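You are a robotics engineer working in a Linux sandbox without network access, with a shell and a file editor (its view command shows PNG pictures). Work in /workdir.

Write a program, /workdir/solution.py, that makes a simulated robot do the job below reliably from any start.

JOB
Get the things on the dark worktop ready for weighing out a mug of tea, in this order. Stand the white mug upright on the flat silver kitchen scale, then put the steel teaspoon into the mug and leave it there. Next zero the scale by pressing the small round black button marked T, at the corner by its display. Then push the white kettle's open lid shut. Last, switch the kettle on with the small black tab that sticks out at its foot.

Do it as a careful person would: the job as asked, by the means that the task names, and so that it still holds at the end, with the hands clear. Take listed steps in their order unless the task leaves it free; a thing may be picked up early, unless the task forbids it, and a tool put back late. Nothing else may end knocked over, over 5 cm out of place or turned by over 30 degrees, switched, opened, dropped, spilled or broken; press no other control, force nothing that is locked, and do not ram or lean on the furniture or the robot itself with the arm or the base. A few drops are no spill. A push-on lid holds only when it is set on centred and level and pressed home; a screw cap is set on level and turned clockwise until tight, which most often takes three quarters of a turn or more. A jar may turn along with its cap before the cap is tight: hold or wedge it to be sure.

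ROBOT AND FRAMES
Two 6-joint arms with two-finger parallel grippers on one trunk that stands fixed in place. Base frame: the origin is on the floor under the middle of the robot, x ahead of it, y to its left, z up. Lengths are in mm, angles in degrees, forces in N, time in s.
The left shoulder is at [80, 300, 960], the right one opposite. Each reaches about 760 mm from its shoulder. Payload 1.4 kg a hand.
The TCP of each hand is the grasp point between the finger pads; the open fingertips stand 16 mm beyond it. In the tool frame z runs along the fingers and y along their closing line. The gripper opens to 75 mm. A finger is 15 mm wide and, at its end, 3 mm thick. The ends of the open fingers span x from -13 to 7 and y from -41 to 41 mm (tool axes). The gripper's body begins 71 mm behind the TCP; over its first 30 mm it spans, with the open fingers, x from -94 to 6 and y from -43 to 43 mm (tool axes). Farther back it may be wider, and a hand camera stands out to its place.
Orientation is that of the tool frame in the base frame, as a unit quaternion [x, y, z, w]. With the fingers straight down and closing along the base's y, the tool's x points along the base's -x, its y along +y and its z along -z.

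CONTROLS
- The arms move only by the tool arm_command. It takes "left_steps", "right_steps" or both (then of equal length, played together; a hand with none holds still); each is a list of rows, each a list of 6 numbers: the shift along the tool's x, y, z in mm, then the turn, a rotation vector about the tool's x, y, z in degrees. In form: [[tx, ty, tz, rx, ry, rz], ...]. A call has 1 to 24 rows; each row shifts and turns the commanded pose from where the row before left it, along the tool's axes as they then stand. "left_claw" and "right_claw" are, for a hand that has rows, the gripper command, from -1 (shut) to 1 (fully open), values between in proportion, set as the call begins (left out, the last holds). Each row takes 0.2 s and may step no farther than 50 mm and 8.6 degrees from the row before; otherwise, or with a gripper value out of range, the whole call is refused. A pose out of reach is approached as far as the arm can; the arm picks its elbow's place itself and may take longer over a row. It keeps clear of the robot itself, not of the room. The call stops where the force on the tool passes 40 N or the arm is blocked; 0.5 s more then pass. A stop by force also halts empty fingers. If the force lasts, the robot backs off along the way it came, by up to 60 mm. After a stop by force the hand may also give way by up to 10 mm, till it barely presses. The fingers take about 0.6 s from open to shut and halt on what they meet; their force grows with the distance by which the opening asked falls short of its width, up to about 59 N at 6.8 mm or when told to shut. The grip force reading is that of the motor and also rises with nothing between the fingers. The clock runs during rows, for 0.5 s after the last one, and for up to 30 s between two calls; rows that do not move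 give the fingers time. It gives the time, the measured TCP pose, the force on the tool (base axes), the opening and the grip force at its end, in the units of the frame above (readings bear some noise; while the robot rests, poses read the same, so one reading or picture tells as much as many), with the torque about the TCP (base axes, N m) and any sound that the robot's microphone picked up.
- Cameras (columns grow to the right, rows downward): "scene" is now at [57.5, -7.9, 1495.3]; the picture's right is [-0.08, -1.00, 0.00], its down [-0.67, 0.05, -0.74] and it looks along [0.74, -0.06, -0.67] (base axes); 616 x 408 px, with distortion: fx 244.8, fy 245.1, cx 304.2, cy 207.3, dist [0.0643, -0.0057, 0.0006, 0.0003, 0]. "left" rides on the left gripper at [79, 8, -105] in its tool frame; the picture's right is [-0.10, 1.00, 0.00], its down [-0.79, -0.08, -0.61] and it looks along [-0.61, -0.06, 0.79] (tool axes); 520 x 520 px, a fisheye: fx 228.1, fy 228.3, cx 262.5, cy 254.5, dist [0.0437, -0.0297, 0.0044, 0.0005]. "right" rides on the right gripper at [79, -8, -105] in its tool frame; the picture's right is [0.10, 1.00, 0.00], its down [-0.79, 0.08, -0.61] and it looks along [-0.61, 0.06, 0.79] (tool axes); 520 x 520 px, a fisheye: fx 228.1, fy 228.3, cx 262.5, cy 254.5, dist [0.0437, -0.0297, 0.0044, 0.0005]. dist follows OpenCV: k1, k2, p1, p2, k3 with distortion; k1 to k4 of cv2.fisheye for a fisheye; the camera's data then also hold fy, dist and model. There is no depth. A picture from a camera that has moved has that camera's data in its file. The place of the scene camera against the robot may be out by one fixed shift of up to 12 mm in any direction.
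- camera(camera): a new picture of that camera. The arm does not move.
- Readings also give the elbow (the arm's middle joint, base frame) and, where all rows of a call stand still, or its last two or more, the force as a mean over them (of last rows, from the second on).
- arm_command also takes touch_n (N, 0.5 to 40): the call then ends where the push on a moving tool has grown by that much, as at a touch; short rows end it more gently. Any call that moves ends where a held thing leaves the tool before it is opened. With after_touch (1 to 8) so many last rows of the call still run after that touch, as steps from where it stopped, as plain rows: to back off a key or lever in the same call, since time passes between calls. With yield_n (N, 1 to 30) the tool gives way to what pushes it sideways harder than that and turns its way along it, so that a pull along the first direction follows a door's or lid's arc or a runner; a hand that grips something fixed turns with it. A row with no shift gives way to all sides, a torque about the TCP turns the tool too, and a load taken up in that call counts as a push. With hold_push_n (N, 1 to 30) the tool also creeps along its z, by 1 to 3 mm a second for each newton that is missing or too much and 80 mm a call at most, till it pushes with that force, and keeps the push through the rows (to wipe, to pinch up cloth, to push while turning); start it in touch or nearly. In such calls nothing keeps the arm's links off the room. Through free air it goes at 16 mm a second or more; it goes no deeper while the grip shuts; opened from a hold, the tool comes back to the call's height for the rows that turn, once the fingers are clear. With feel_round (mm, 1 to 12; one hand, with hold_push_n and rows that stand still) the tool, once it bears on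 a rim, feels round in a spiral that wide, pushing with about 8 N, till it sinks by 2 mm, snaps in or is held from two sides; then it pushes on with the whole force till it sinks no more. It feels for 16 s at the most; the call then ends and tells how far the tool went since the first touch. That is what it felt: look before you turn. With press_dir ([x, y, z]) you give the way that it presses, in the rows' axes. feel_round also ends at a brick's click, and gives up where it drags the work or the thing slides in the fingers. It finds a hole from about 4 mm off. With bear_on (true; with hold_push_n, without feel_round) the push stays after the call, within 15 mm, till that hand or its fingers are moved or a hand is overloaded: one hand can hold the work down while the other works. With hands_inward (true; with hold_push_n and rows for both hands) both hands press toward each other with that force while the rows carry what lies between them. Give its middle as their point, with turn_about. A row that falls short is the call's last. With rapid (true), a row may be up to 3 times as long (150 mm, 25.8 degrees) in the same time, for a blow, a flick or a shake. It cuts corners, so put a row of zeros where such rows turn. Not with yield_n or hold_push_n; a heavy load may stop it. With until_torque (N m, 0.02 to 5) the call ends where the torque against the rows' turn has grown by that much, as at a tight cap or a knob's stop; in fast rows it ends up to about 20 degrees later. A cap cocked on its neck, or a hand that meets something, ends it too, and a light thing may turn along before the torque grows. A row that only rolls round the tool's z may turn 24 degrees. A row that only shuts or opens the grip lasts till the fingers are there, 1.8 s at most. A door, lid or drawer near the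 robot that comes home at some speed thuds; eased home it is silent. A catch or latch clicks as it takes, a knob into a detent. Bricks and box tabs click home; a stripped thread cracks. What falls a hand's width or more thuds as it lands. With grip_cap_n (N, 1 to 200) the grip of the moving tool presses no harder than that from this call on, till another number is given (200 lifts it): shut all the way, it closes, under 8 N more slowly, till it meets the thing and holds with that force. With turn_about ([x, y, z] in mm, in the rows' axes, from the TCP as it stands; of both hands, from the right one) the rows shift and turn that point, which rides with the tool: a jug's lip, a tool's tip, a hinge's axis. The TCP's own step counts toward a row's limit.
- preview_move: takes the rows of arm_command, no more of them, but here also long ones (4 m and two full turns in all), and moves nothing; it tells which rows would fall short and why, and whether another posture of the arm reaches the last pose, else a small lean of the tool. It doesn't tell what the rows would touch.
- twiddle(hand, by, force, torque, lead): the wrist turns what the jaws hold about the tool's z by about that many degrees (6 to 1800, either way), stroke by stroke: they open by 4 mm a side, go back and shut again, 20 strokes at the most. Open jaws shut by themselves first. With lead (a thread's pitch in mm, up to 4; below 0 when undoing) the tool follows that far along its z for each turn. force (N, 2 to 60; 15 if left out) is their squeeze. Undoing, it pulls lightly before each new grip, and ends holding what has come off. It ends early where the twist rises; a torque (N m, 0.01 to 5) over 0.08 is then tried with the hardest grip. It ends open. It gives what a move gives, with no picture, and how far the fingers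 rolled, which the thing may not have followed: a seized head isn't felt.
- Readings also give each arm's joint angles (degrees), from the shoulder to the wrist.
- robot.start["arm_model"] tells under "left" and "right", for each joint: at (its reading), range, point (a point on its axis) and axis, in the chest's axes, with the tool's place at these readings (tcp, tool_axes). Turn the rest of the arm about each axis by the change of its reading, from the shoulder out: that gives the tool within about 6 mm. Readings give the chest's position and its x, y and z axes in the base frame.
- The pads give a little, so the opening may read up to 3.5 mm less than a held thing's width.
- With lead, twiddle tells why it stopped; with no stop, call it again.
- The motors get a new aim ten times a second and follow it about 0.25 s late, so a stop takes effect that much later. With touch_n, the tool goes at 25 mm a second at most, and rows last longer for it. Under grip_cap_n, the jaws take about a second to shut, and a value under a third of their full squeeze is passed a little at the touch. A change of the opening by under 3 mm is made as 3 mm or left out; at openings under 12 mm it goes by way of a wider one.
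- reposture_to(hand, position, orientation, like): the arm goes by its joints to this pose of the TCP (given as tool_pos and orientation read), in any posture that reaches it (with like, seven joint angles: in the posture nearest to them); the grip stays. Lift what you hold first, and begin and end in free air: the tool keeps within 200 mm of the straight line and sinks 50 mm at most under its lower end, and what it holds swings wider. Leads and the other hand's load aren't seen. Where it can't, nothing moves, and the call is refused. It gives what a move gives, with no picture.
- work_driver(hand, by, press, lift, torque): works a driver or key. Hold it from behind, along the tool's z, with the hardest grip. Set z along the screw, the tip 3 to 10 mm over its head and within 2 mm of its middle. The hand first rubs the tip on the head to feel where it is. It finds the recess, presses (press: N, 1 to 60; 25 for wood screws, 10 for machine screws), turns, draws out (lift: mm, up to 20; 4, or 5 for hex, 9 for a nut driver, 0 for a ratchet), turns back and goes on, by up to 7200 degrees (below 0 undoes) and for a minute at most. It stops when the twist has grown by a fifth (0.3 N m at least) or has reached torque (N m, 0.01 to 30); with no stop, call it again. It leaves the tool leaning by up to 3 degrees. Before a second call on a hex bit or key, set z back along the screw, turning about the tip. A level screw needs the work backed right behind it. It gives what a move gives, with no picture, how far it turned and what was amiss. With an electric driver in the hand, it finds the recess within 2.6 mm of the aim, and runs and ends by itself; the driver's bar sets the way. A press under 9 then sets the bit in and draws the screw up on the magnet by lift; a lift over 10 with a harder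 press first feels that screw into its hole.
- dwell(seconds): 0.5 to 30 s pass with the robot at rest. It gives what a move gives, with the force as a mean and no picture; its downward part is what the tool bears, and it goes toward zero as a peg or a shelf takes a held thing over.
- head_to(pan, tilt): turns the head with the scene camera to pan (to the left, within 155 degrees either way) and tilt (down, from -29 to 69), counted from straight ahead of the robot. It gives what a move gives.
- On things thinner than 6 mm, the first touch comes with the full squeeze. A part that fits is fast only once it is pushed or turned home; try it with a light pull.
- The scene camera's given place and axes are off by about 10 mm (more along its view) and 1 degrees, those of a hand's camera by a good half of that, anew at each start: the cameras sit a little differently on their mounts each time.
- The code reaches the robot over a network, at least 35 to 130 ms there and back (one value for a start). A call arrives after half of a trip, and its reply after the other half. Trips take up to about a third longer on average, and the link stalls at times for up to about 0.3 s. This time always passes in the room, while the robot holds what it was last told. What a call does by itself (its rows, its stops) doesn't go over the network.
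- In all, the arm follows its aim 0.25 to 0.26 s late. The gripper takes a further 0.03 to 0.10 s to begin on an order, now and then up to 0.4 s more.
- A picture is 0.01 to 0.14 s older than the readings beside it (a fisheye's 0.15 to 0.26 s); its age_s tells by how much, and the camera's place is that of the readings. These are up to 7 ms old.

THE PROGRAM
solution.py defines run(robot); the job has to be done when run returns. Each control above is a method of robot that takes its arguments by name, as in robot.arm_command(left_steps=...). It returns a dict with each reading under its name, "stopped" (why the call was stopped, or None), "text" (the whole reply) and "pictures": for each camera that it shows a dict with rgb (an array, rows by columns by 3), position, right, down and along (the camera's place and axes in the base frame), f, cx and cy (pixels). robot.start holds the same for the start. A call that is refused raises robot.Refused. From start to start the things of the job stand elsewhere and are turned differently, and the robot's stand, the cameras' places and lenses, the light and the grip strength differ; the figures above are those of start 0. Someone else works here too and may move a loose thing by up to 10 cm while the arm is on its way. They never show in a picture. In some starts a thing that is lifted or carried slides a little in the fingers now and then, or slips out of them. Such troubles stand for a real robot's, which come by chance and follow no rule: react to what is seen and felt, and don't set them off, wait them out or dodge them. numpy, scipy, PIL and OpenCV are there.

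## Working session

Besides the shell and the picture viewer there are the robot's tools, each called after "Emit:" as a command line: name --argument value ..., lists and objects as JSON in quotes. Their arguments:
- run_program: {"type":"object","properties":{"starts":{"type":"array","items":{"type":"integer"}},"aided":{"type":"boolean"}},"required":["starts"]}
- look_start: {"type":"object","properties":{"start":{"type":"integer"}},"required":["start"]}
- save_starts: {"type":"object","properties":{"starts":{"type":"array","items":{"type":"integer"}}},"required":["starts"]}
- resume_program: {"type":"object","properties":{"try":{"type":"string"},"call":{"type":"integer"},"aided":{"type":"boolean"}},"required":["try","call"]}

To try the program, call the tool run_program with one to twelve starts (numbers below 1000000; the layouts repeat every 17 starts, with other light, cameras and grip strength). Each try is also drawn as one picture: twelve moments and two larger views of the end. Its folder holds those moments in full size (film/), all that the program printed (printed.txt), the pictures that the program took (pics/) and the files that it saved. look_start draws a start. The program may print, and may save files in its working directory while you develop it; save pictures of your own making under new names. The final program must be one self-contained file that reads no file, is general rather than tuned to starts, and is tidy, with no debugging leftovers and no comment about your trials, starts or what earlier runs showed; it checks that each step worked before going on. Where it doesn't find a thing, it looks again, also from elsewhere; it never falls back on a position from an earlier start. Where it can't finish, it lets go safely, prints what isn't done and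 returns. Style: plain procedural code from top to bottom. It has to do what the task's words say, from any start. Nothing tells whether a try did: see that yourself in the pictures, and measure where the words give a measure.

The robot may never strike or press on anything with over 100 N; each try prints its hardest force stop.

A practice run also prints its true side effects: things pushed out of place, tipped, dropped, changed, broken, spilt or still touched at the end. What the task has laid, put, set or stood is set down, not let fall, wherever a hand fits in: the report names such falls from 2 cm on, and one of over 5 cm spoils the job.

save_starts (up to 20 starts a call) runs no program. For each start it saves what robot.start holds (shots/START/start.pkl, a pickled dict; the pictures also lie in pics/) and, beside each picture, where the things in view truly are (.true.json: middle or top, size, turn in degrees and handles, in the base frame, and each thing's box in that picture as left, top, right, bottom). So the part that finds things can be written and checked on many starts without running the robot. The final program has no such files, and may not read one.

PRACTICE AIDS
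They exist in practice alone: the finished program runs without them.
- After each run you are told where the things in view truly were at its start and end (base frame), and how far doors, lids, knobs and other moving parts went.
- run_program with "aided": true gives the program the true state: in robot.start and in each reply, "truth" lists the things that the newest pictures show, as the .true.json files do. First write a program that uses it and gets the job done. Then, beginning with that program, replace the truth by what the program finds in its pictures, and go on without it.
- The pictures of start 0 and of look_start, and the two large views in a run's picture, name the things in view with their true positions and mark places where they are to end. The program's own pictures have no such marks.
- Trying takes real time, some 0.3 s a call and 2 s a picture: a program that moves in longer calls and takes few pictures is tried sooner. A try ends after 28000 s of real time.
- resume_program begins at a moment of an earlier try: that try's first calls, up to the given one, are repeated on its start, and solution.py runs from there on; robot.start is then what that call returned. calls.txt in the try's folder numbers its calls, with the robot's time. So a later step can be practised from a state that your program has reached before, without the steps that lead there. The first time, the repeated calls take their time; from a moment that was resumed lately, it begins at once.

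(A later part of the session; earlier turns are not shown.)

```bash
cd /workdir; cat dev/p2.py
```

```text
# ---------------------------------------------------------------- pictures and the map

def blur(image, sigma):
    return cv2.GaussianBlur(image, (0, 0), sigma)


def project(view, points, place=None):
    place = view["place"] if place is None else place
    c = (points - origin(place)) @ place[:3, :3]
    r, k = np.hypot(c[..., 0], c[..., 1]) + 1e-9, view["dist"]
    if view["model"] == "fisheye":
        a = np.arctan2(r, c[..., 2])
        q = np.minimum(a, 1.3) ** 2
        a = a * (1 + q * (k[0] + q * (k[1] + q * (k[2] + q * k[3]))))
        x, y = c[..., 0] * a / r, c[..., 1] * a / r
    else:
        z = np.maximum(c[..., 2], r / 2)
        x, y = c[..., 0] / z, c[..., 1] / z
        q = x * x + y * y
        g = 1 + q * (k[0] + q * (k[1] + q * k[4]))
        x, y = (x * g + 2 * k[2] * x * y + k[3] * (q + 2 * x * x), y * g + 2 * k[3] * x * y + k[2] * (q + 2 * y * y))
    return np.stack([view["f"] * x + view["cx"], view["fy"] * y + view["cy"]], -1)


def pixels(image, at, outside=0.0):
    flat = np.float32(at).reshape(-1, at.shape[-2], 2)
    parts = [cv2.remap(image, flat[i:i + 30000], None, cv2.INTER_LINEAR, borderValue=(outside,) * 4)
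             for i in range(0, len(flat), 30000)]
    return np.concatenate(parts).reshape(at.shape[:-1] + image.shape[2:])


def shade(view, points, layer="log"):
    """Log brightness (or another layer) at points in space; NaN where the picture doesn't show them."""
    return pixels(view[layer], project(view, points), np.nan)


def sharpness(view, points):
    """The weight of a view for spots on the worktop, which falls as its pixels there grow coarse."""
    to = points - origin(view["place"])
    far = np.linalg.norm(to, axis=-1)
    return np.minimum(1.5 * view["f"] / far * np.sqrt(np.abs(to[..., 2]) / far), 1.3) ** 4


def grain(image):
    """The direction of the edge at each pixel, as a doubled angle, less that of its neighbourhood."""
    g = np.nan_to_num(cv2.Sobel(image, cv2.CV_32F, 1, 0) + 1j * cv2.Sobel(image, cv2.CV_32F, 0, 1))
    g = g * g / (np.abs(g) ** 2 + 0.3)
    g = np.float32(np.dstack([g.real, g.imag]))
    return blur(g, 0.5) - blur(g, 9)


def new_view(picture, hand, tool, width):
    """A picture with its camera's place, and with the hand's own parts blanked out."""
    axes = np.column_stack([picture["right"], picture["down"], picture["along"]])
    place = frame(picture["position"], Rotation.from_matrix(axes).as_matrix())
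    view = dict(picture, hand=hand, place=place, given=place)
    rgb = np.float32(picture["rgb"])
    blank = np.zeros(rgb.shape[:2], np.float32)
    if hand:
        view["joints"], view["mount"] = joints_of(hand, tool), invert(tool) @ place
        rows, columns = np.indices(blank.shape)
        blank[np.hypot(columns - blank.shape[1] / 2, rows - blank.shape[0] / 2) > 0.485 * len(blank)] = 1
        w = width / 2
        part = np.array([[12, w - 7, 24], [12, w + 10, 22], [12, w + 39, -62], [12, 76, -62], [12, 76, -90],
                         [12, 55, -140], [12, 0, -140], [12, 0, -50], [-40, max(w - 12, 0), -50]])
        for sign in (1, -1):
            cv2.fillPoly(blank, [np.int32(project(view, part * [1, sign, 1], view["mount"]))], 1)
    blank[blank > 0] = np.nan
    view["grey"] = rgb.mean(2)
    view["log"] = blur(np.log(view["grey"] + 4), 0.6) + blank
    view["blue"] = blur(np.log((rgb[..., 2] + 6) / (rgb[..., 0] + 6)), 1.0) + blank
    view["grain"] = grain(view["log"]) + blank[..., None]
    return view


def camera_mount(views):
    """Where the camera truly sits on the hand, from the outline of the open fingers."""
    brightest = blur(np.log(np.max([view["grey"] for view in views], 0) + 4), 0.6)
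    z, end = np.linspace(14, -24, 16), np.linspace(37.5, 39.5, 6)
    outer = np.column_stack([0 * z + 7, np.interp(z, [-48, -11, 16], [60, 44.5, 40]), z])
    inner = np.column_stack([np.interp(z, [-35, 0, 16], [-38.5, -16, -4]), 0 * z + 37.5, z])
    points = np.vstack([outer, inner, np.column_stack([0 * end + 7, end, 0 * end + 15.7])])
    outward = np.repeat([Y, -Y, 1.5 * UP], [16, 16, 6], 0)
    points, outward = (np.vstack([part, part * [1, -1, 1]]) for part in (points, outward))
    view, offset = views[0], np.zeros(3)
    for count, step, reach in ((12, 2.0, 2.0), (5, 0.8, 1.2), (5, 0.25, 1.0)):
        offsets = offset + step * np.column_stack(combinations(*[np.arange(-count, count + 1)] * 3))
        outside, inside = (pixels(brightest, project(view, points + side * outward - offsets[:, None], view["mount"]))
                           for side in (reach, -reach))
        offset = offsets[np.minimum(outside - inside, 1).mean(1).argmax()]
    return shift(offset) @ view["mount"]


def find_features(view, top):
    """Speckles of the worktop, found in the picture as it would look from straight above."""
    eye = origin(view["place"])
    step, half = (1.5, 450) if view["hand"] else (2.0, 600)
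    points = grid((330, eye[1] - half), (880, eye[1] + half), step, top)
    image = shade(view, points)
    valid = np.isfinite(image) & (np.linalg.norm(points - eye, axis=2) < max(3.3 * (eye[2] - top), 300))
    image = np.nan_to_num(image, nan=np.nanmedian(view["log"]))
    image = np.uint8(np.clip(128 + 130 * (image - blur(image, 25 / step)), 0, 255))
    sift = cv2.SIFT_create(2500, contrastThreshold=0.02)
    spots = {k.pt: k for k in sift.detect(image, cv2.erode(np.uint8(valid), np.ones((9, 9))))}
    spots = [cv2.KeyPoint(*k.pt, k.size, 0, k.response, k.octave) for k in spots.values() if 3 < k.size * step < 25]
    spots, view["looks"] = sift.compute(image, spots)
    cells = np.array([(k.pt[1] - 0.25, k.pt[0] - 0.25, 0) for k in spots]).reshape(-1, 3)
    view["rays"] = unit(points[0, 0] + step * cells - eye) @ view["place"][:3, :3]


def on_plane(place, rays, z):
    along = rays @ place[:3, :3].T
    return origin(place) + along * (z - place[2, 3]) / np.minimum(along[:, 2:], -0.02)


def shared_rays(a, b, top):
    """The rays along which two views see the same speckles, or None."""
    if min(len(a["rays"]), len(b["rays"])) < 20:
        return None
    pa, pb = (on_plane(view["place"], view["rays"], top)[:, :2] for view in (a, b))
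    pairs = cv2.BFMatcher().knnMatch(a["looks"], b["looks"], 2, mask=np.uint8(cdist(pa, pb) < 150), compactResult=True)
    pairs = np.array([(m[0].queryIdx, m[0].trainIdx) for m in pairs if len(m) == 2 and m[0].distance < 0.8 * m[1].distance])
    if len(pairs) < 20:
        return None
    homography, good = cv2.findHomography(pa[pairs[:, 0]], pb[pairs[:, 1]], cv2.RANSAC, 2.5)
    if homography is None or good.sum() < 16:
        return None
    pairs = pairs[good.ravel() > 0][::1 + good.sum() // 200]
    return a["rays"][pairs[:, 0]], b["rays"][pairs[:, 1]]


def mismatch(place_a, place_b, rays_a, rays_b, top):
    """By how many pixels, roughly, each pair of rays fails to meet on the worktop."""
    a, b = on_plane(place_a, rays_a, top), on_plane(place_b, rays_b, top)
    to_a, to_b = a - origin(place_a), b - origin(place_b)
    far_a, far_b = (np.linalg.norm(to, axis=1, keepdims=True) for to in (to_a, to_b))
    sight = np.where(far_a > far_b, to_a / far_a, to_b / far_b)
    return (a - b - sight * ((a - b) * sight).sum(1, keepdims=True)) * 400 / np.hypot(far_a, far_b)


def build_map(job, views):
    """Fits the views' places, the worktop's height and the joints' offsets; outlines the worktop."""
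    links = []
    for i, view in enumerate(views):
        find_features(view, job.top)
        links += [(i, j, rays) for j in range(i) if (rays := shared_rays(view, views[j], job.top))]
    if len(links) < len(views):
        return False
    places = np.array([view["place"] for view in views])
    members = {hand: [i for i, view in enumerate(views) if view["hand"] == hand] for hand in (*SIDE, None)}

    def unpack(x):
        return job.top + x[0], dict(zip(SIDE, x[1:13].reshape(2, 6))), nudge(places, x[13:].reshape(-1, 6))

    def errors(x):
        top, bias, fitted = unpack(x)
        out = [mismatch(fitted[i], fitted[j], *rays, top) for i, j, rays in links]
        out = [e / (1 + e * e) ** 0.25 for e in out]
        out += [gap(views[i]["given"], fitted[i]) / [10, 10, 10, 1, 1, 1] for i in members[None]]
        for hand in SIDE:
            tools = pose_of(hand, np.array([views[i]["joints"] for i in members[hand]]) + bias[hand])
            out.append(gap(tools, fitted[members[hand]] @ invert(job.mount[hand])) / [2, 2, 2, 0.5, 0.5, 0.5])
            out.append(bias[hand] / [1, 1.5, 1.5, 4, 3, 3])
        return np.concatenate([e.ravel() for e in out])

    job.top, job.bias, fitted = unpack(least_squares(errors, np.zeros(13 + 6 * len(views)), max_nfev=30, ftol=1e-6).x)
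    for view, place in zip(views, fitted):
        view["place"] = place
    bare = [on_plane(fitted[i], rays[0], job.top)[np.abs(mismatch(fitted[i], fitted[j], *rays, job.top)).max(1) < 1.5]
            for i, j, rays in links]
    job.keys, job.edges = views, ConvexHull(np.vstack(bare)[:, :2]).equations
    return True


def inland(job, points):
    """How far points lie inside the worktop's outline."""
    return -(points[..., :2] @ job.edges[:, :2].T + job.edges[:, 2]).max(-1)


def locate(job, view):
    """Corrects a view's place by the speckles it shares with the map."""
    find_features(view, job.top)
    keys = sorted(job.keys, key=lambda key: np.linalg.norm(origin(key["place"]) - origin(view["place"])))[:4]
    links = [(key["place"], rays) for key in keys if (rays := shared_rays(view, key, job.top))]
    if sum(len(rays[0]) for _, rays in links) < 40:
        return False

    def errors(change):
        place = nudge(view["place"], change)
        return np.concatenate([mismatch(place, other, *rays, job.top).ravel() for other, rays in links]
                              + [change / [5, 5, 5, 1.5, 1.5, 1.5]])

    view["place"] = nudge(view["place"], least_squares(errors, np.zeros(6), loss="soft_l1").x)
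    return True


def look(job, hand):
    """A picture from a hand (or, with None, the head) at rest, placed in the map if there is one."""
    job.reply = job.robot.dwell(seconds=0.6)
    picture = job.robot.camera(camera=hand or "scene")["pictures"][hand or "scene"]
    if not hand:
        view = new_view(picture, None, None, 0)
        if job.keys:
            view["place"] = job.keys[0]["place"]
        return view
    view = new_view(picture, hand, read_pose(job, hand), opening(job, hand))
    if job.keys:
        view["place"] = true_pose(job, hand) @ job.mount[hand]
        if locate(job, view):
            job.drift[hand] = gap(pose_of(hand, view["joints"] + job.bias[hand]), view["place"] @ invert(job.mount[hand]))
    return view
```

```bash
cd /workdir; cat dev/p3.py
```

```text
# ---------------------------------------------------------------- finding the things

MUG_SHAPE = ((37.0, 5.0), (39.5, 95.5))
KETTLE_SHAPE = ((78.5, 32.0), (70.0, 125.0))


def nearness(view, points):
    return np.minimum(1, 300 / np.linalg.norm(points - origin(view["place"]), axis=-1)) ** 2


def contrast(view, points, outward):
    """How much brighter it is inside an outline than outside, from -1 to 1; NaN where unseen."""
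    return np.tanh((shade(view, points - outward) - shade(view, points + outward)) / 0.5)


def along_edge(view, points, ahead):
    """How well the picture's edges at points run toward the points ahead."""
    at = project(view, points)
    way = (project(view, ahead) - at) @ [1, 1j]
    way = -way * way / (np.abs(way) ** 2 + 1e-9)
    g = pixels(view["grain"], at, np.nan)
    return g[..., 0] * way.real + g[..., 1] * way.imag


def round_score(views, feet, shape, reach, rim):
    """How well a white, round body with these (radius, height) ends, and maybe a rim, fits at each of the feet."""
    (r0, z0), (r1, z1) = shape
    side, arc = np.linspace(0.05, 0.95, 8), np.linspace(-0.85, 0.85, 10)
    level = np.r_[side, side, 0 * arc, [1] * 20 * rim][:, None]
    rise = np.r_[0 * side, 0 * side, -np.cos(arc * 1.5), np.tile(np.cos(arc * 1.5), 2 * rim)][:, None]
    total, weight = 0, 0
    for view in views:
        to = origin(view["place"]) - feet
        far = np.hypot(to[:, :1], to[:, 1:2])
        edge = np.degrees(np.arccos(r0 / np.maximum(far, r0)))
        angles = bearing(to)[:, None] + np.hstack([edge + 0 * side, -edge + 0 * side, edge * arc] + [180 + edge * arc, edge * arc] * rim)
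        radial = heading(angles)
        points = feet[:, None] + radial * (r0 + (r1 - r0) * level) + UP * (z0 + (z1 - z0) * level)
        fit = along_edge(view, points, points + np.where(rise == 0, UP, heading(angles + 90)))
        outward = unit(radial + UP * rise) * np.maximum(reach, far / 230)[..., None]
        fit[:, :36] += contrast(view, points[:, :36], outward[:, :36])
        total, weight = total + nearness(view, feet) * np.nan_to_num(fit).mean(1), weight + nearness(view, feet)
    return total / weight


def find_round(views, feet, shape, rim):
    found = []
    score = round_score(views, feet, shape, 5.0, rim)
    for _ in range(3):
        foot = feet[score.argmax()]
        score[np.linalg.norm(feet - foot, axis=1) < 30] = -1
        for step, reach in ((2.0, 3.0), (0.5, 1.5)):
            near = around(foot, 4 * step, step)
            foot = near[round_score(views, near, shape, reach, rim).argmax()]
        found.append((round_score(views, foot[None], shape, 3.0, rim)[0], foot))
    return max(found, key=lambda entry: entry[0])


def swung(view, foot, yaws, profile):
    """A bar with a (radius, height) profile, at each yaw about a foot: its points, its way, and the way across it."""
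    points = foot + heading(yaws)[:, None] * profile[:, :1] + UP * profile[:, 1:]
    way = unit(np.gradient(points, axis=1))
    return points, way, unit(np.cross(way, points - origin(view["place"])))


def mug_handle(views, foot):
    """The handle's yaw; where no view shows it, one at which the mug would hide it."""
    yaws, arc = np.arange(0, 360, 3.0), np.radians(np.linspace(-80, 80, 16))
    profile, total = np.column_stack([42 + 30 * np.cos(arc), 54 + 29 * np.sin(arc)]), 0 * yaws
    for view in views:
        points, way, across = swung(view, foot, yaws, profile)
        body = shade(view, foot + 25 * heading(yaws) + 40 * UP)
        if np.isfinite(body).any():
            edges = [along_edge(view, points + side * across, points + side * across + way) for side in (5, -5)]
            dark = np.clip((np.nanmedian(body) - shade(view, points) - 0.25) / 0.4, 0, 1)
            sight = points - foot + np.arange(10, 130, 12)[:, None, None, None] * unit(origin(view["place"]) - points)
            hidden = ((np.hypot(sight[..., 0], sight[..., 1]) < MUG_RADIUS) & (sight[..., 2] < MUG_HEIGHT)).any(0)
            score = np.nan_to_num(np.minimum(*edges) + np.mean(edges, 0) - 0.05 - 0.5 * dark)
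            total = total + nearness(view, foot) * np.where(hidden, 0, score).mean(1)
    return yaws[np.argmax(total)]


def find_mug(job, views, feet):
    feet = feet[(inland(job, feet) > -40) & (np.linalg.norm((feet - origin(job.kettle))[:, :2], axis=1) > 115)]
    score, foot = find_round(views, feet, MUG_SHAPE, 1)
    return (shift(foot) @ turn(UP, mug_handle(views, foot))) if score > 0.36 else None


def find_kettle(views, feet):
    """The kettle's pose, with its x toward the handle."""
    score, foot = find_round(views, feet, KETTLE_SHAPE, 0)
    yaws, total = np.arange(0, 360, 2.0), 0
    profile = np.array([[85, 196], [100, 196], [115, 190]] + [[127, z] for z in range(175, 80, -15)] + [[115, 62], [100, 58]])
    for view in views:
        points, _, across = swung(view, foot, yaws, profile)
        darker = (shade(view, points + 18 * across) + shade(view, points - 18 * across)) / 2 - shade(view, points)
        total = total + np.nan_to_num(np.tanh(darker / 0.7)).mean(1)
    return shift(foot) @ turn(UP, yaws[np.argmax(total)]) if score > 0.45 else None


def find_button(views, guess, within):
    ring, spots = heading(np.arange(0, 360, 15.0)), around(guess, within, 0.7)
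    score = -np.mean([np.nan_to_num(contrast(view, spots[:, None] + 10 * ring - UP, 2 * ring)).mean(1) for view in views], 0)
    return score.max(), spots[score >= score.max() - 0.02].mean(0)


def find_scale(views, low, high, z):
    """The pose of the scale's top: a plain bright oblong with a black button at one corner."""
    points = grid(low, high, 4.0, z)
    layers = np.array([np.where(sharpness(view, points) > 0.002, shade(view, points), np.nan) for view in views])
    layers -= np.array([np.nanmedian(view["log"]) for view in views])[:, None, None]
    mean = np.float32(np.nansum(layers, 0) / np.maximum(np.isfinite(layers).sum(0), 1))
    plain = np.clip(mean / 0.4, -1, 1) - 2 * np.clip(np.sqrt(blur((mean - blur(mean, 1.5)) ** 2, 1)) / 0.08, 0, 1)
    cells, rough = grid((-168, -168), (169, 169), 4.0, 0), []
    for yaw in range(0, 180, 5):
        out = (np.abs(apply(turn(UP, -yaw), cells))[..., :2] - SCALE_HALF).max(2)
        inside, ring = (out < -5) & (out > -40), (out > 5) & (out < 25)
        score = cv2.filter2D(plain, -1, np.float32(inside / inside.sum() - ring / ring.sum()))
        rough.append((score.max(), *points.reshape(-1, 3)[score.argmax(), :2], yaw))
    _, x, y, yaw = max(rough)
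    return fit_scale(sorted(views, key=lambda view: -sharpness(view, np.array([x, y, z])))[:3], shift([x, y, z]) @ turn(UP, yaw))


def fit_scale(views, guess):
    s = np.linspace(-0.8, 0.8, 16)
    edge = np.vstack([np.column_stack(side) for e in (-1, 1) for side in ((s, 0 * s + e, 0 * s), (0 * s + e, s, 0 * s))])
    points, outward = edge * [*SCALE_HALF, 0], np.trunc(edge)

    def moved(change):
        return guess @ shift([*change[:2], 0]) @ turn(UP, change[2] / 2)

    def misfit(change, reach):
        pose = moved(change)
        return -np.mean([np.nan_to_num(contrast(view, apply(pose, points), reach * outward @ pose[:3, :3].T)) for view in views])

    change = np.zeros(3)
    for reach in (6.0, 3.0, 1.5):
        simplex = change + reach * np.vstack([np.zeros(3), np.eye(3)])
        change = minimize(misfit, change, (reach,), method="Nelder-Mead", options=dict(initial_simplex=simplex, xatol=0.1)).x
    ends = [(*find_button(views, apply(pose, BUTTON), 12), pose) for pose in moved(change) @ turn(UP, np.array([0, 180]))]
    score, button, pose = max(ends, key=lambda end: end[0])
    return shift(button - apply(pose, BUTTON)) @ pose if min(score, -misfit(change, 3.0)) > 0.25 else None


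def spoon_shape():
    """The spoon as it lies, bowl toward +x: points on its middle line, and its half width at each."""
    along = [-68, -55, -40, -20, 0, 15, 24, 30, 38, 47, 58, 66]
    s = np.r_[np.linspace(-67, 21, 24), np.linspace(27, 66, 12)]
    height = np.interp(s, along, [2, 1.5, 3, 7.5, 11.5, 13.5, 12.5, 11, 9, 9.5, 10, 11])
    half = np.interp(s, along, [4, 4, 4, 3, 2.5, 2.5, 3.5, 10.5, 14, 14.5, 12, 6.5])
    return np.column_stack([s, 0 * s, height]), Y * half[:, None]


def spoon_score(views, poses):
    """The spoon shows by its outline, a handle brighter than the worktop, and a grey, glinting bowl."""
    middle, half = spoon_shape()
    total, weight = 0, 0.05
    for view in views:
        edges = [along_edge(view, apply(poses, edge), apply(poses, edge + 0.3 * np.gradient(edge, axis=0)))
                 for edge in (middle + half, middle - half)]
        at = project(view, apply(poses, np.vstack([middle, middle + half + 5 * Y, middle - half - 5 * Y])))
        on, one, other = np.split(pixels(view["log"], at, np.nan), 3, 1)
        blue, blue_one, blue_other = np.split(pixels(view["blue"], at, np.nan), 3, 1)
        cues = np.array([*edges, np.tanh((on - np.maximum(one, other)) / 0.5), np.tanh(np.abs(np.gradient(on, axis=1)) / 0.15),
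                         np.tanh((2 * blue - blue_one - blue_other) / 0.4)])
        w = sharpness(view, origin(poses))[:, None] * np.isfinite(cues)
        total, weight = total + w * np.nan_to_num(cues), weight + w
    one, other, ridge, glint, grey = (total / weight).reshape(5, len(poses), 3, 12).mean(3)
    edges = (one + other) / 2
    weakest = np.sort(np.hstack([one, other]), 1)[:, :2].mean(1)
    return (edges[:, :2].mean(1) + edges[:, 2] + 0.55 * weakest
            + 0.3 * ridge[:, :2].mean(1) + 0.4 * glint[:, 2] + 0.25 * grey[:, 2])


def spoon_candidates(job, views, low, high, count):
    step, margin = 2.0, 36
    middle, half = spoon_shape()
    layers = []
    for height in (2.5, 7.0, 11.0):
        points = grid(np.subtract(low, margin * step), np.add(high, margin * step), step, job.top + height)
        total, weight = 0, 0.05
        for view in views:
            image = shade(view, points) + shade(view, points, "blue")
            w = np.float32(sharpness(view, points) * np.isfinite(image))[..., None]
            plain = np.nan_to_num(image, nan=np.nanmedian(view["log"]))
            total, weight = total + w * np.dstack([blur(grain(image), 0.7), np.tanh(2 * (blur(plain, 0.7) - blur(plain, 4)))]), weight + w
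        layers.append(total / weight)
    points = points[margin:-margin, margin:-margin] * [1, 1, 0] + job.top * UP
    best, best_yaw = np.full(points.shape[:2], -1.0), np.zeros(points.shape[:2])
    for yaw in np.arange(0, 360, 4.0):
        cues = [layer @ np.float32([np.cos(np.radians(2 * yaw)), -np.sin(np.radians(2 * yaw)), 1]) for layer in layers]
        spots = np.vstack([middle[:24], middle[24:] + 0.6 * half[24:], middle[24:] - 0.6 * half[24:]])
        sums = np.zeros((4,) + best.shape, np.float32)
        for n, (x, y, z) in enumerate(apply(turn(UP, yaw), spots)):
            i, j, k = round(x / step) + margin, round(y / step) + margin, min(int(z / 4.6), 2)
            sums[n // 12] += (cues[k] if n < 24 else layers[k][..., 2])[i:i + best.shape[0], j:j + best.shape[1]]
        score = (sums[:2].min(0) + sums[:2].mean(0) + sums[2:].mean(0)) / 36
        best_yaw[score > best] = yaw
        best = np.maximum(best, score)
    poses = (shift(points) @ turn(UP, best_yaw))[best == cv2.dilate(best, np.ones((5, 5)))]
    score = best[best == cv2.dilate(best, np.ones((5, 5)))]
    outline = apply(poses, middle[::5])
    fits = (inland(job, outline).min(1) > -30) & (clearance(job, outline, ("spoon", "top")) > -3)
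    return poses[fits][np.argsort(-score[fits])[:count]]


def fit_spoon(views, pose):
    views = sorted(views, key=lambda view: -sharpness(view, origin(pose)))[:3]
    for along, across, swing in ((3.0, 1.5, 1.5), (1.2, 0.6, 0.6)):
        x, y, yaw = combinations(*(np.arange(-2, 3) * step for step in (along, across, swing)))
        poses = pose @ shift(np.column_stack([x, y, 0 * x])) @ turn(UP, yaw)
        score = spoon_score(views, poses)
        pose = poses[score.argmax()]
    return score.max(), pose


def find_spoon(job, views, low, high):
    found = [fit_spoon(views, pose) for pose in spoon_candidates(job, views, low, high, 50)]
    score, pose = max(found, key=lambda entry: entry[0], default=(0, None))
    return pose if score > 0.95 else None
```

```bash
cd /workdir; cat dev/p4.py
```

```text
# ---------------------------------------------------------------- moving

FAST, GENTLE, SLOW = (35.0, 7.0), (14.0, 3.0), (5.0, 1.5)
STILL = [[0.0] * 6]


def hand_points(width):
    """Points on the fingers (their tips first), the gripper's body, the wrist and the camera, in the tool frame."""
    w = width / 2
    half = np.array([[7, w + 3, 16], [-4, w + 3, 16], [7, w + 11, -20], [-30, w + 9, -20], [7, w + 25, -50],
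                     [-55, w + 25, -45], [-100, w + 10, -58], [6, 60, -78], [-45, 60, -78], [-94, 55, -78], [6, 0, -78],
                     [-94, 40, -110], [-10, 30, -150], [-80, 30, -150], [-10, 30, -220], [-80, 30, -220],
                     [45, 12, -124], [86, 20, -106], [100, 20, -121], [86, 20, -136]])
    return np.stack([half, half * [1, -1, 1]], 1).reshape(-1, 3)


def posts(pose, parts):
    """Upright cylinders (x, y, radius, top), given as (reach, yaw, radius, height) about a thing."""
    return [(*apply(pose, reach * heading(yaw))[:2], radius, pose[2, 3] + height) for reach, yaw, radius, height in parts]


def clearance(job, points, ignore=()):
    """The least distance from each set of points to the worktop and to what stands on it."""
    standing = []
    if job.kettle is not None:
        standing += posts(job.kettle, [(0, 0, 92, 30), (0, 0, 80, 218), (112, 0, 25, 205), (85, 180, 25, 218), (108, -60, 18, 46)])
        if not job.lid_shut:
            standing += posts(job.kettle, [(62, 0, 60, 335)])
    if job.mug is not None and "mug" not in ignore:
        standing += posts(job.mug, [(0, 0, 40, MUG_HEIGHT), (60, 0, 18, 90)] + [(0, 0, 60, 145)] * job.spoon_in)
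    if job.spoon is not None and "spoon" not in ignore and not job.spoon_in:
        standing += posts(job.spoon, [(45, 0, 24, 14), (10, 0, 12, 14), (-20, 0, 14, 10), (-55, 0, 16, 8)])
    z = points[..., 2]
    least = z - (-np.inf if "top" in ignore else job.top)
    for x, y, radius, top in standing:
        least = np.minimum(least, np.maximum(np.hypot(points[..., 0] - x, points[..., 1] - y) - radius, z - top))
    if job.scale is not None and "scale" not in ignore:
        least = np.minimum(least, (np.abs(apply(invert(job.scale), points) + 50 * UP) - [*SCALE_HALF, 50]).max(-1))
    return least.min(-1)


def strain(job, hand, poses):
    """0 for poses well within an arm's range, up to 1 for each joint near a limit, infinite beyond."""
    joints = joints_of(hand, poses) - job.bias[hand]
    spare = np.minimum(joints - JOINT_LOW, JOINT_HIGH - joints)
    return np.where(spare.min(-1) < 0, np.inf, (np.maximum(1 - spare / 14, 0) ** 2).sum(-1))


def crowding(job, costs, poses, points, margin, ignore=()):
    """Adds to the costs of poses for how near their points come to anything."""
    costs, possible = costs.copy(), np.isfinite(costs)
    free = clearance(job, apply(poses[possible], points), ignore)
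    costs[possible] += np.where(free < margin, np.inf, np.maximum(1 - (free - margin) / 20, 0) ** 2)
    return costs


def line(start, goal):
    return nudge(start, np.linspace(0, 1, 25)[:, None] * gap(start, goal))


def sweep(hand, stations):
    """Poses along even turns of the joints through these sets of joint angles."""
    return pose_of(hand, np.vstack([np.linspace(a, b, 25) for a, b in zip(stations, stations[1:])]))


def rows_along(path, speed):
    """Rows for arm_command that ease in and out along a path of poses, in calls that fit."""
    steps = gap(path[:-1], path[1:])
    effort = np.maximum(np.linalg.norm(steps[:, :3], axis=1) / speed[0], np.linalg.norm(steps[:, 3:], axis=1) / speed[1])
    effort = np.r_[0, np.cumsum(effort + 1e-6)]
    calls = int(effort[-1] // 17) + 1
    count = int(effort[-1] / calls + 4)
    pace = np.minimum(np.minimum(np.arange(count), np.arange(count)[::-1]) + 1, 3)
    at = np.interp(np.r_[0, np.cumsum(np.tile(pace, calls))] * effort[-1] / pace.sum() / calls, effort, np.arange(len(path)))
    index = np.minimum(at.astype(int), len(steps) - 1)
    poses = nudge(path[index], steps[index] * (at - index)[:, None])
    return gap(np.eye(4), invert(poses[:-1]) @ poses[1:]).reshape(calls, count, 6).tolist()


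def command(job, hand, rows, width=None, **options):
    if width is not None:
        options[hand + "_claw"] = 2 * width / FULL_OPENING - 1
    job.reply = job.robot.arm_command(**{hand + "_steps": rows}, **options)
    return not job.reply["stopped"]


def follow(job, hand, path, speed, **options):
    """Moves along a path that begins where the hand is; tells whether nothing stopped it."""
    return all(command(job, hand, rows + STILL, **options) for rows in rows_along(as_read(job, hand, path), speed))


def move(job, hand, goal, speed=GENTLE, **options):
    return follow(job, hand, line(true_pose(job, hand), goal), speed, **options)


def settle(job, hand, goal, within=2.0):
    """The soft joints stop short of their aim, so the rest of the way is asked for again."""
    for _ in range(5):
        miss = gap(true_pose(job, hand), goal)
        if np.linalg.norm(miss[:3]) < within and np.linalg.norm(miss[3:]) < within:
            break
        move(job, hand, nudge(goal, -0.2 * miss))


def set_fingers(job, hand, width, **options):
    command(job, hand, STILL * 5, width, **options)


def travel(job, hand, goal, load=None, ignore=()):
    """Swings the arm to a pose by the shortest of several ways that keeps clear of everything."""
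    start = true_pose(job, hand)
    points = hand_points(opening(job, hand))
    points = points if load is None else np.vstack([points, load])
    ends = np.array([start, goal])
    need = min(25, clearance(job, apply(ends, points), ignore).min() - 3)
    first, last = joints_of(hand, ends)
    ways = []
    for rise, back in ((0, 0), (40, 0), (40, 60), (90, 40), (90, 120), (150, 80), (150, 180), (220, 200)):
        raised = shift(rise * UP - back * unit((origin(ends) - shoulder(hand)) * [1, 1, 0])) @ ends
        between = np.clip(joints_of(hand, raised) - job.bias[hand], JOINT_LOW, JOINT_HIGH) + job.bias[hand]
        path = sweep(hand, [first, *between, last] if rise else [first, last])
        ways.append((min(clearance(job, apply(path, points), ignore).min(), need), path))
    free, path = max(ways, key=lambda way: way[0])
    if free < min(need, 5):
        raise Stuck("there is no free way for the %s arm" % hand)
    job.drift[hand] = np.zeros(6)
    if not follow(job, hand, path, FAST if load is None else GENTLE):
        raise Stuck("the %s arm met something on its way" % hand)


def park(job, hand):
    rest = shift([300, 480 * SIDE[hand], job.top + 150]) @ pointing(25 * SIDE[hand], 30)
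    if np.linalg.norm(origin(true_pose(job, hand)) - origin(rest)) > 50:
        travel(job, hand, rest)


def reach(job, hand, goal):
    """Takes an empty hand to a pose, with the other one out of the way."""
    park(job, "left" if hand == "right" else "right")
    travel(job, hand, goal)


def cheapest(costs, what):
    if not np.isfinite(costs).any():
        raise Stuck("neither arm can " + what)
    return np.unravel_index(np.argmin(costs), np.shape(costs))


def nearer_hand(point):
    return min(SIDE, key=lambda hand: np.linalg.norm(point - shoulder(hand)))


def look_at(job, hand, target, aside=0, far=210, slope=55):
    """A picture of a spot, from as near as can be to this distance, slope and angle to the arm's own direction."""
    swing, tip, distance, tilt = combinations(aside * np.array([1, 0.6, 0.3]) + [0, 15, -15], np.arange(25, 80, 10),
                                              far * np.array([1, 1.2, 1.5, 1.9, 2.4]), np.arange(15, 80, 10))
    yaw = bearing(target - shoulder(hand)) + swing
    poses = shift(target) @ pointing(yaw, 90 - tip) @ shift(-UP * distance[:, None])
    poses = shift(origin(poses)) @ pointing(yaw, tilt) @ shift(-origin(job.mount[hand]))
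    costs = (strain(job, hand, poses) + np.abs(swing - aside) / 30 + np.abs(tip - slope) / 20 + 2 * distance / far
             + np.where((tip + tilt > 66) & (tip + tilt < 105), np.abs(tip + tilt - 85) / 60, np.inf))
    reach(job, hand, poses[cheapest(crowding(job, costs, poses, hand_points(FULL_OPENING), 25), "look there")])
    return look(job, hand)


def steepest(job, hand, point, least_tilt):
    """The pose at a point, heading away from the shoulder, that looks down as far as the arm allows."""
    poses = shift(point) @ pointing(bearing(point - shoulder(hand)), np.arange(least_tilt, 80.0, 4))
    return poses[np.isfinite(strain(job, hand, poses)).argmax()]


def survey(job, forward, height, sideways):
    """Pictures of the whole worktop, from the head and from three places with each hand."""
    for hand in SIDE:
        park(job, hand)
    views = [look(job, None)]
    for hand, stations in (("left", (330, 180, 30)), ("right", (-430, -260, -90))):
        for y in stations:
            travel(job, hand, steepest(job, hand, np.array([forward, y + sideways, job.top + height]), 28))
            views.append(look(job, hand))
        park(job, hand)
    return views


def begin(robot):
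    job = SimpleNamespace(robot=robot, reply=robot.start, top=905.0, keys=[], edges=None, mount={},
                          bias={hand: np.zeros(6) for hand in SIDE}, drift={hand: np.zeros(6) for hand in SIDE},
                          kettle=None, scale=None, mug=None, spoon=None, spoon_in=False, lid_shut=False)
    for hand in SIDE:
        move(job, hand, shift([-30, 0, 95]) @ true_pose(job, hand), FAST)
    job.reply = robot.head_to(pan=-10, tilt=45)
    return job
```

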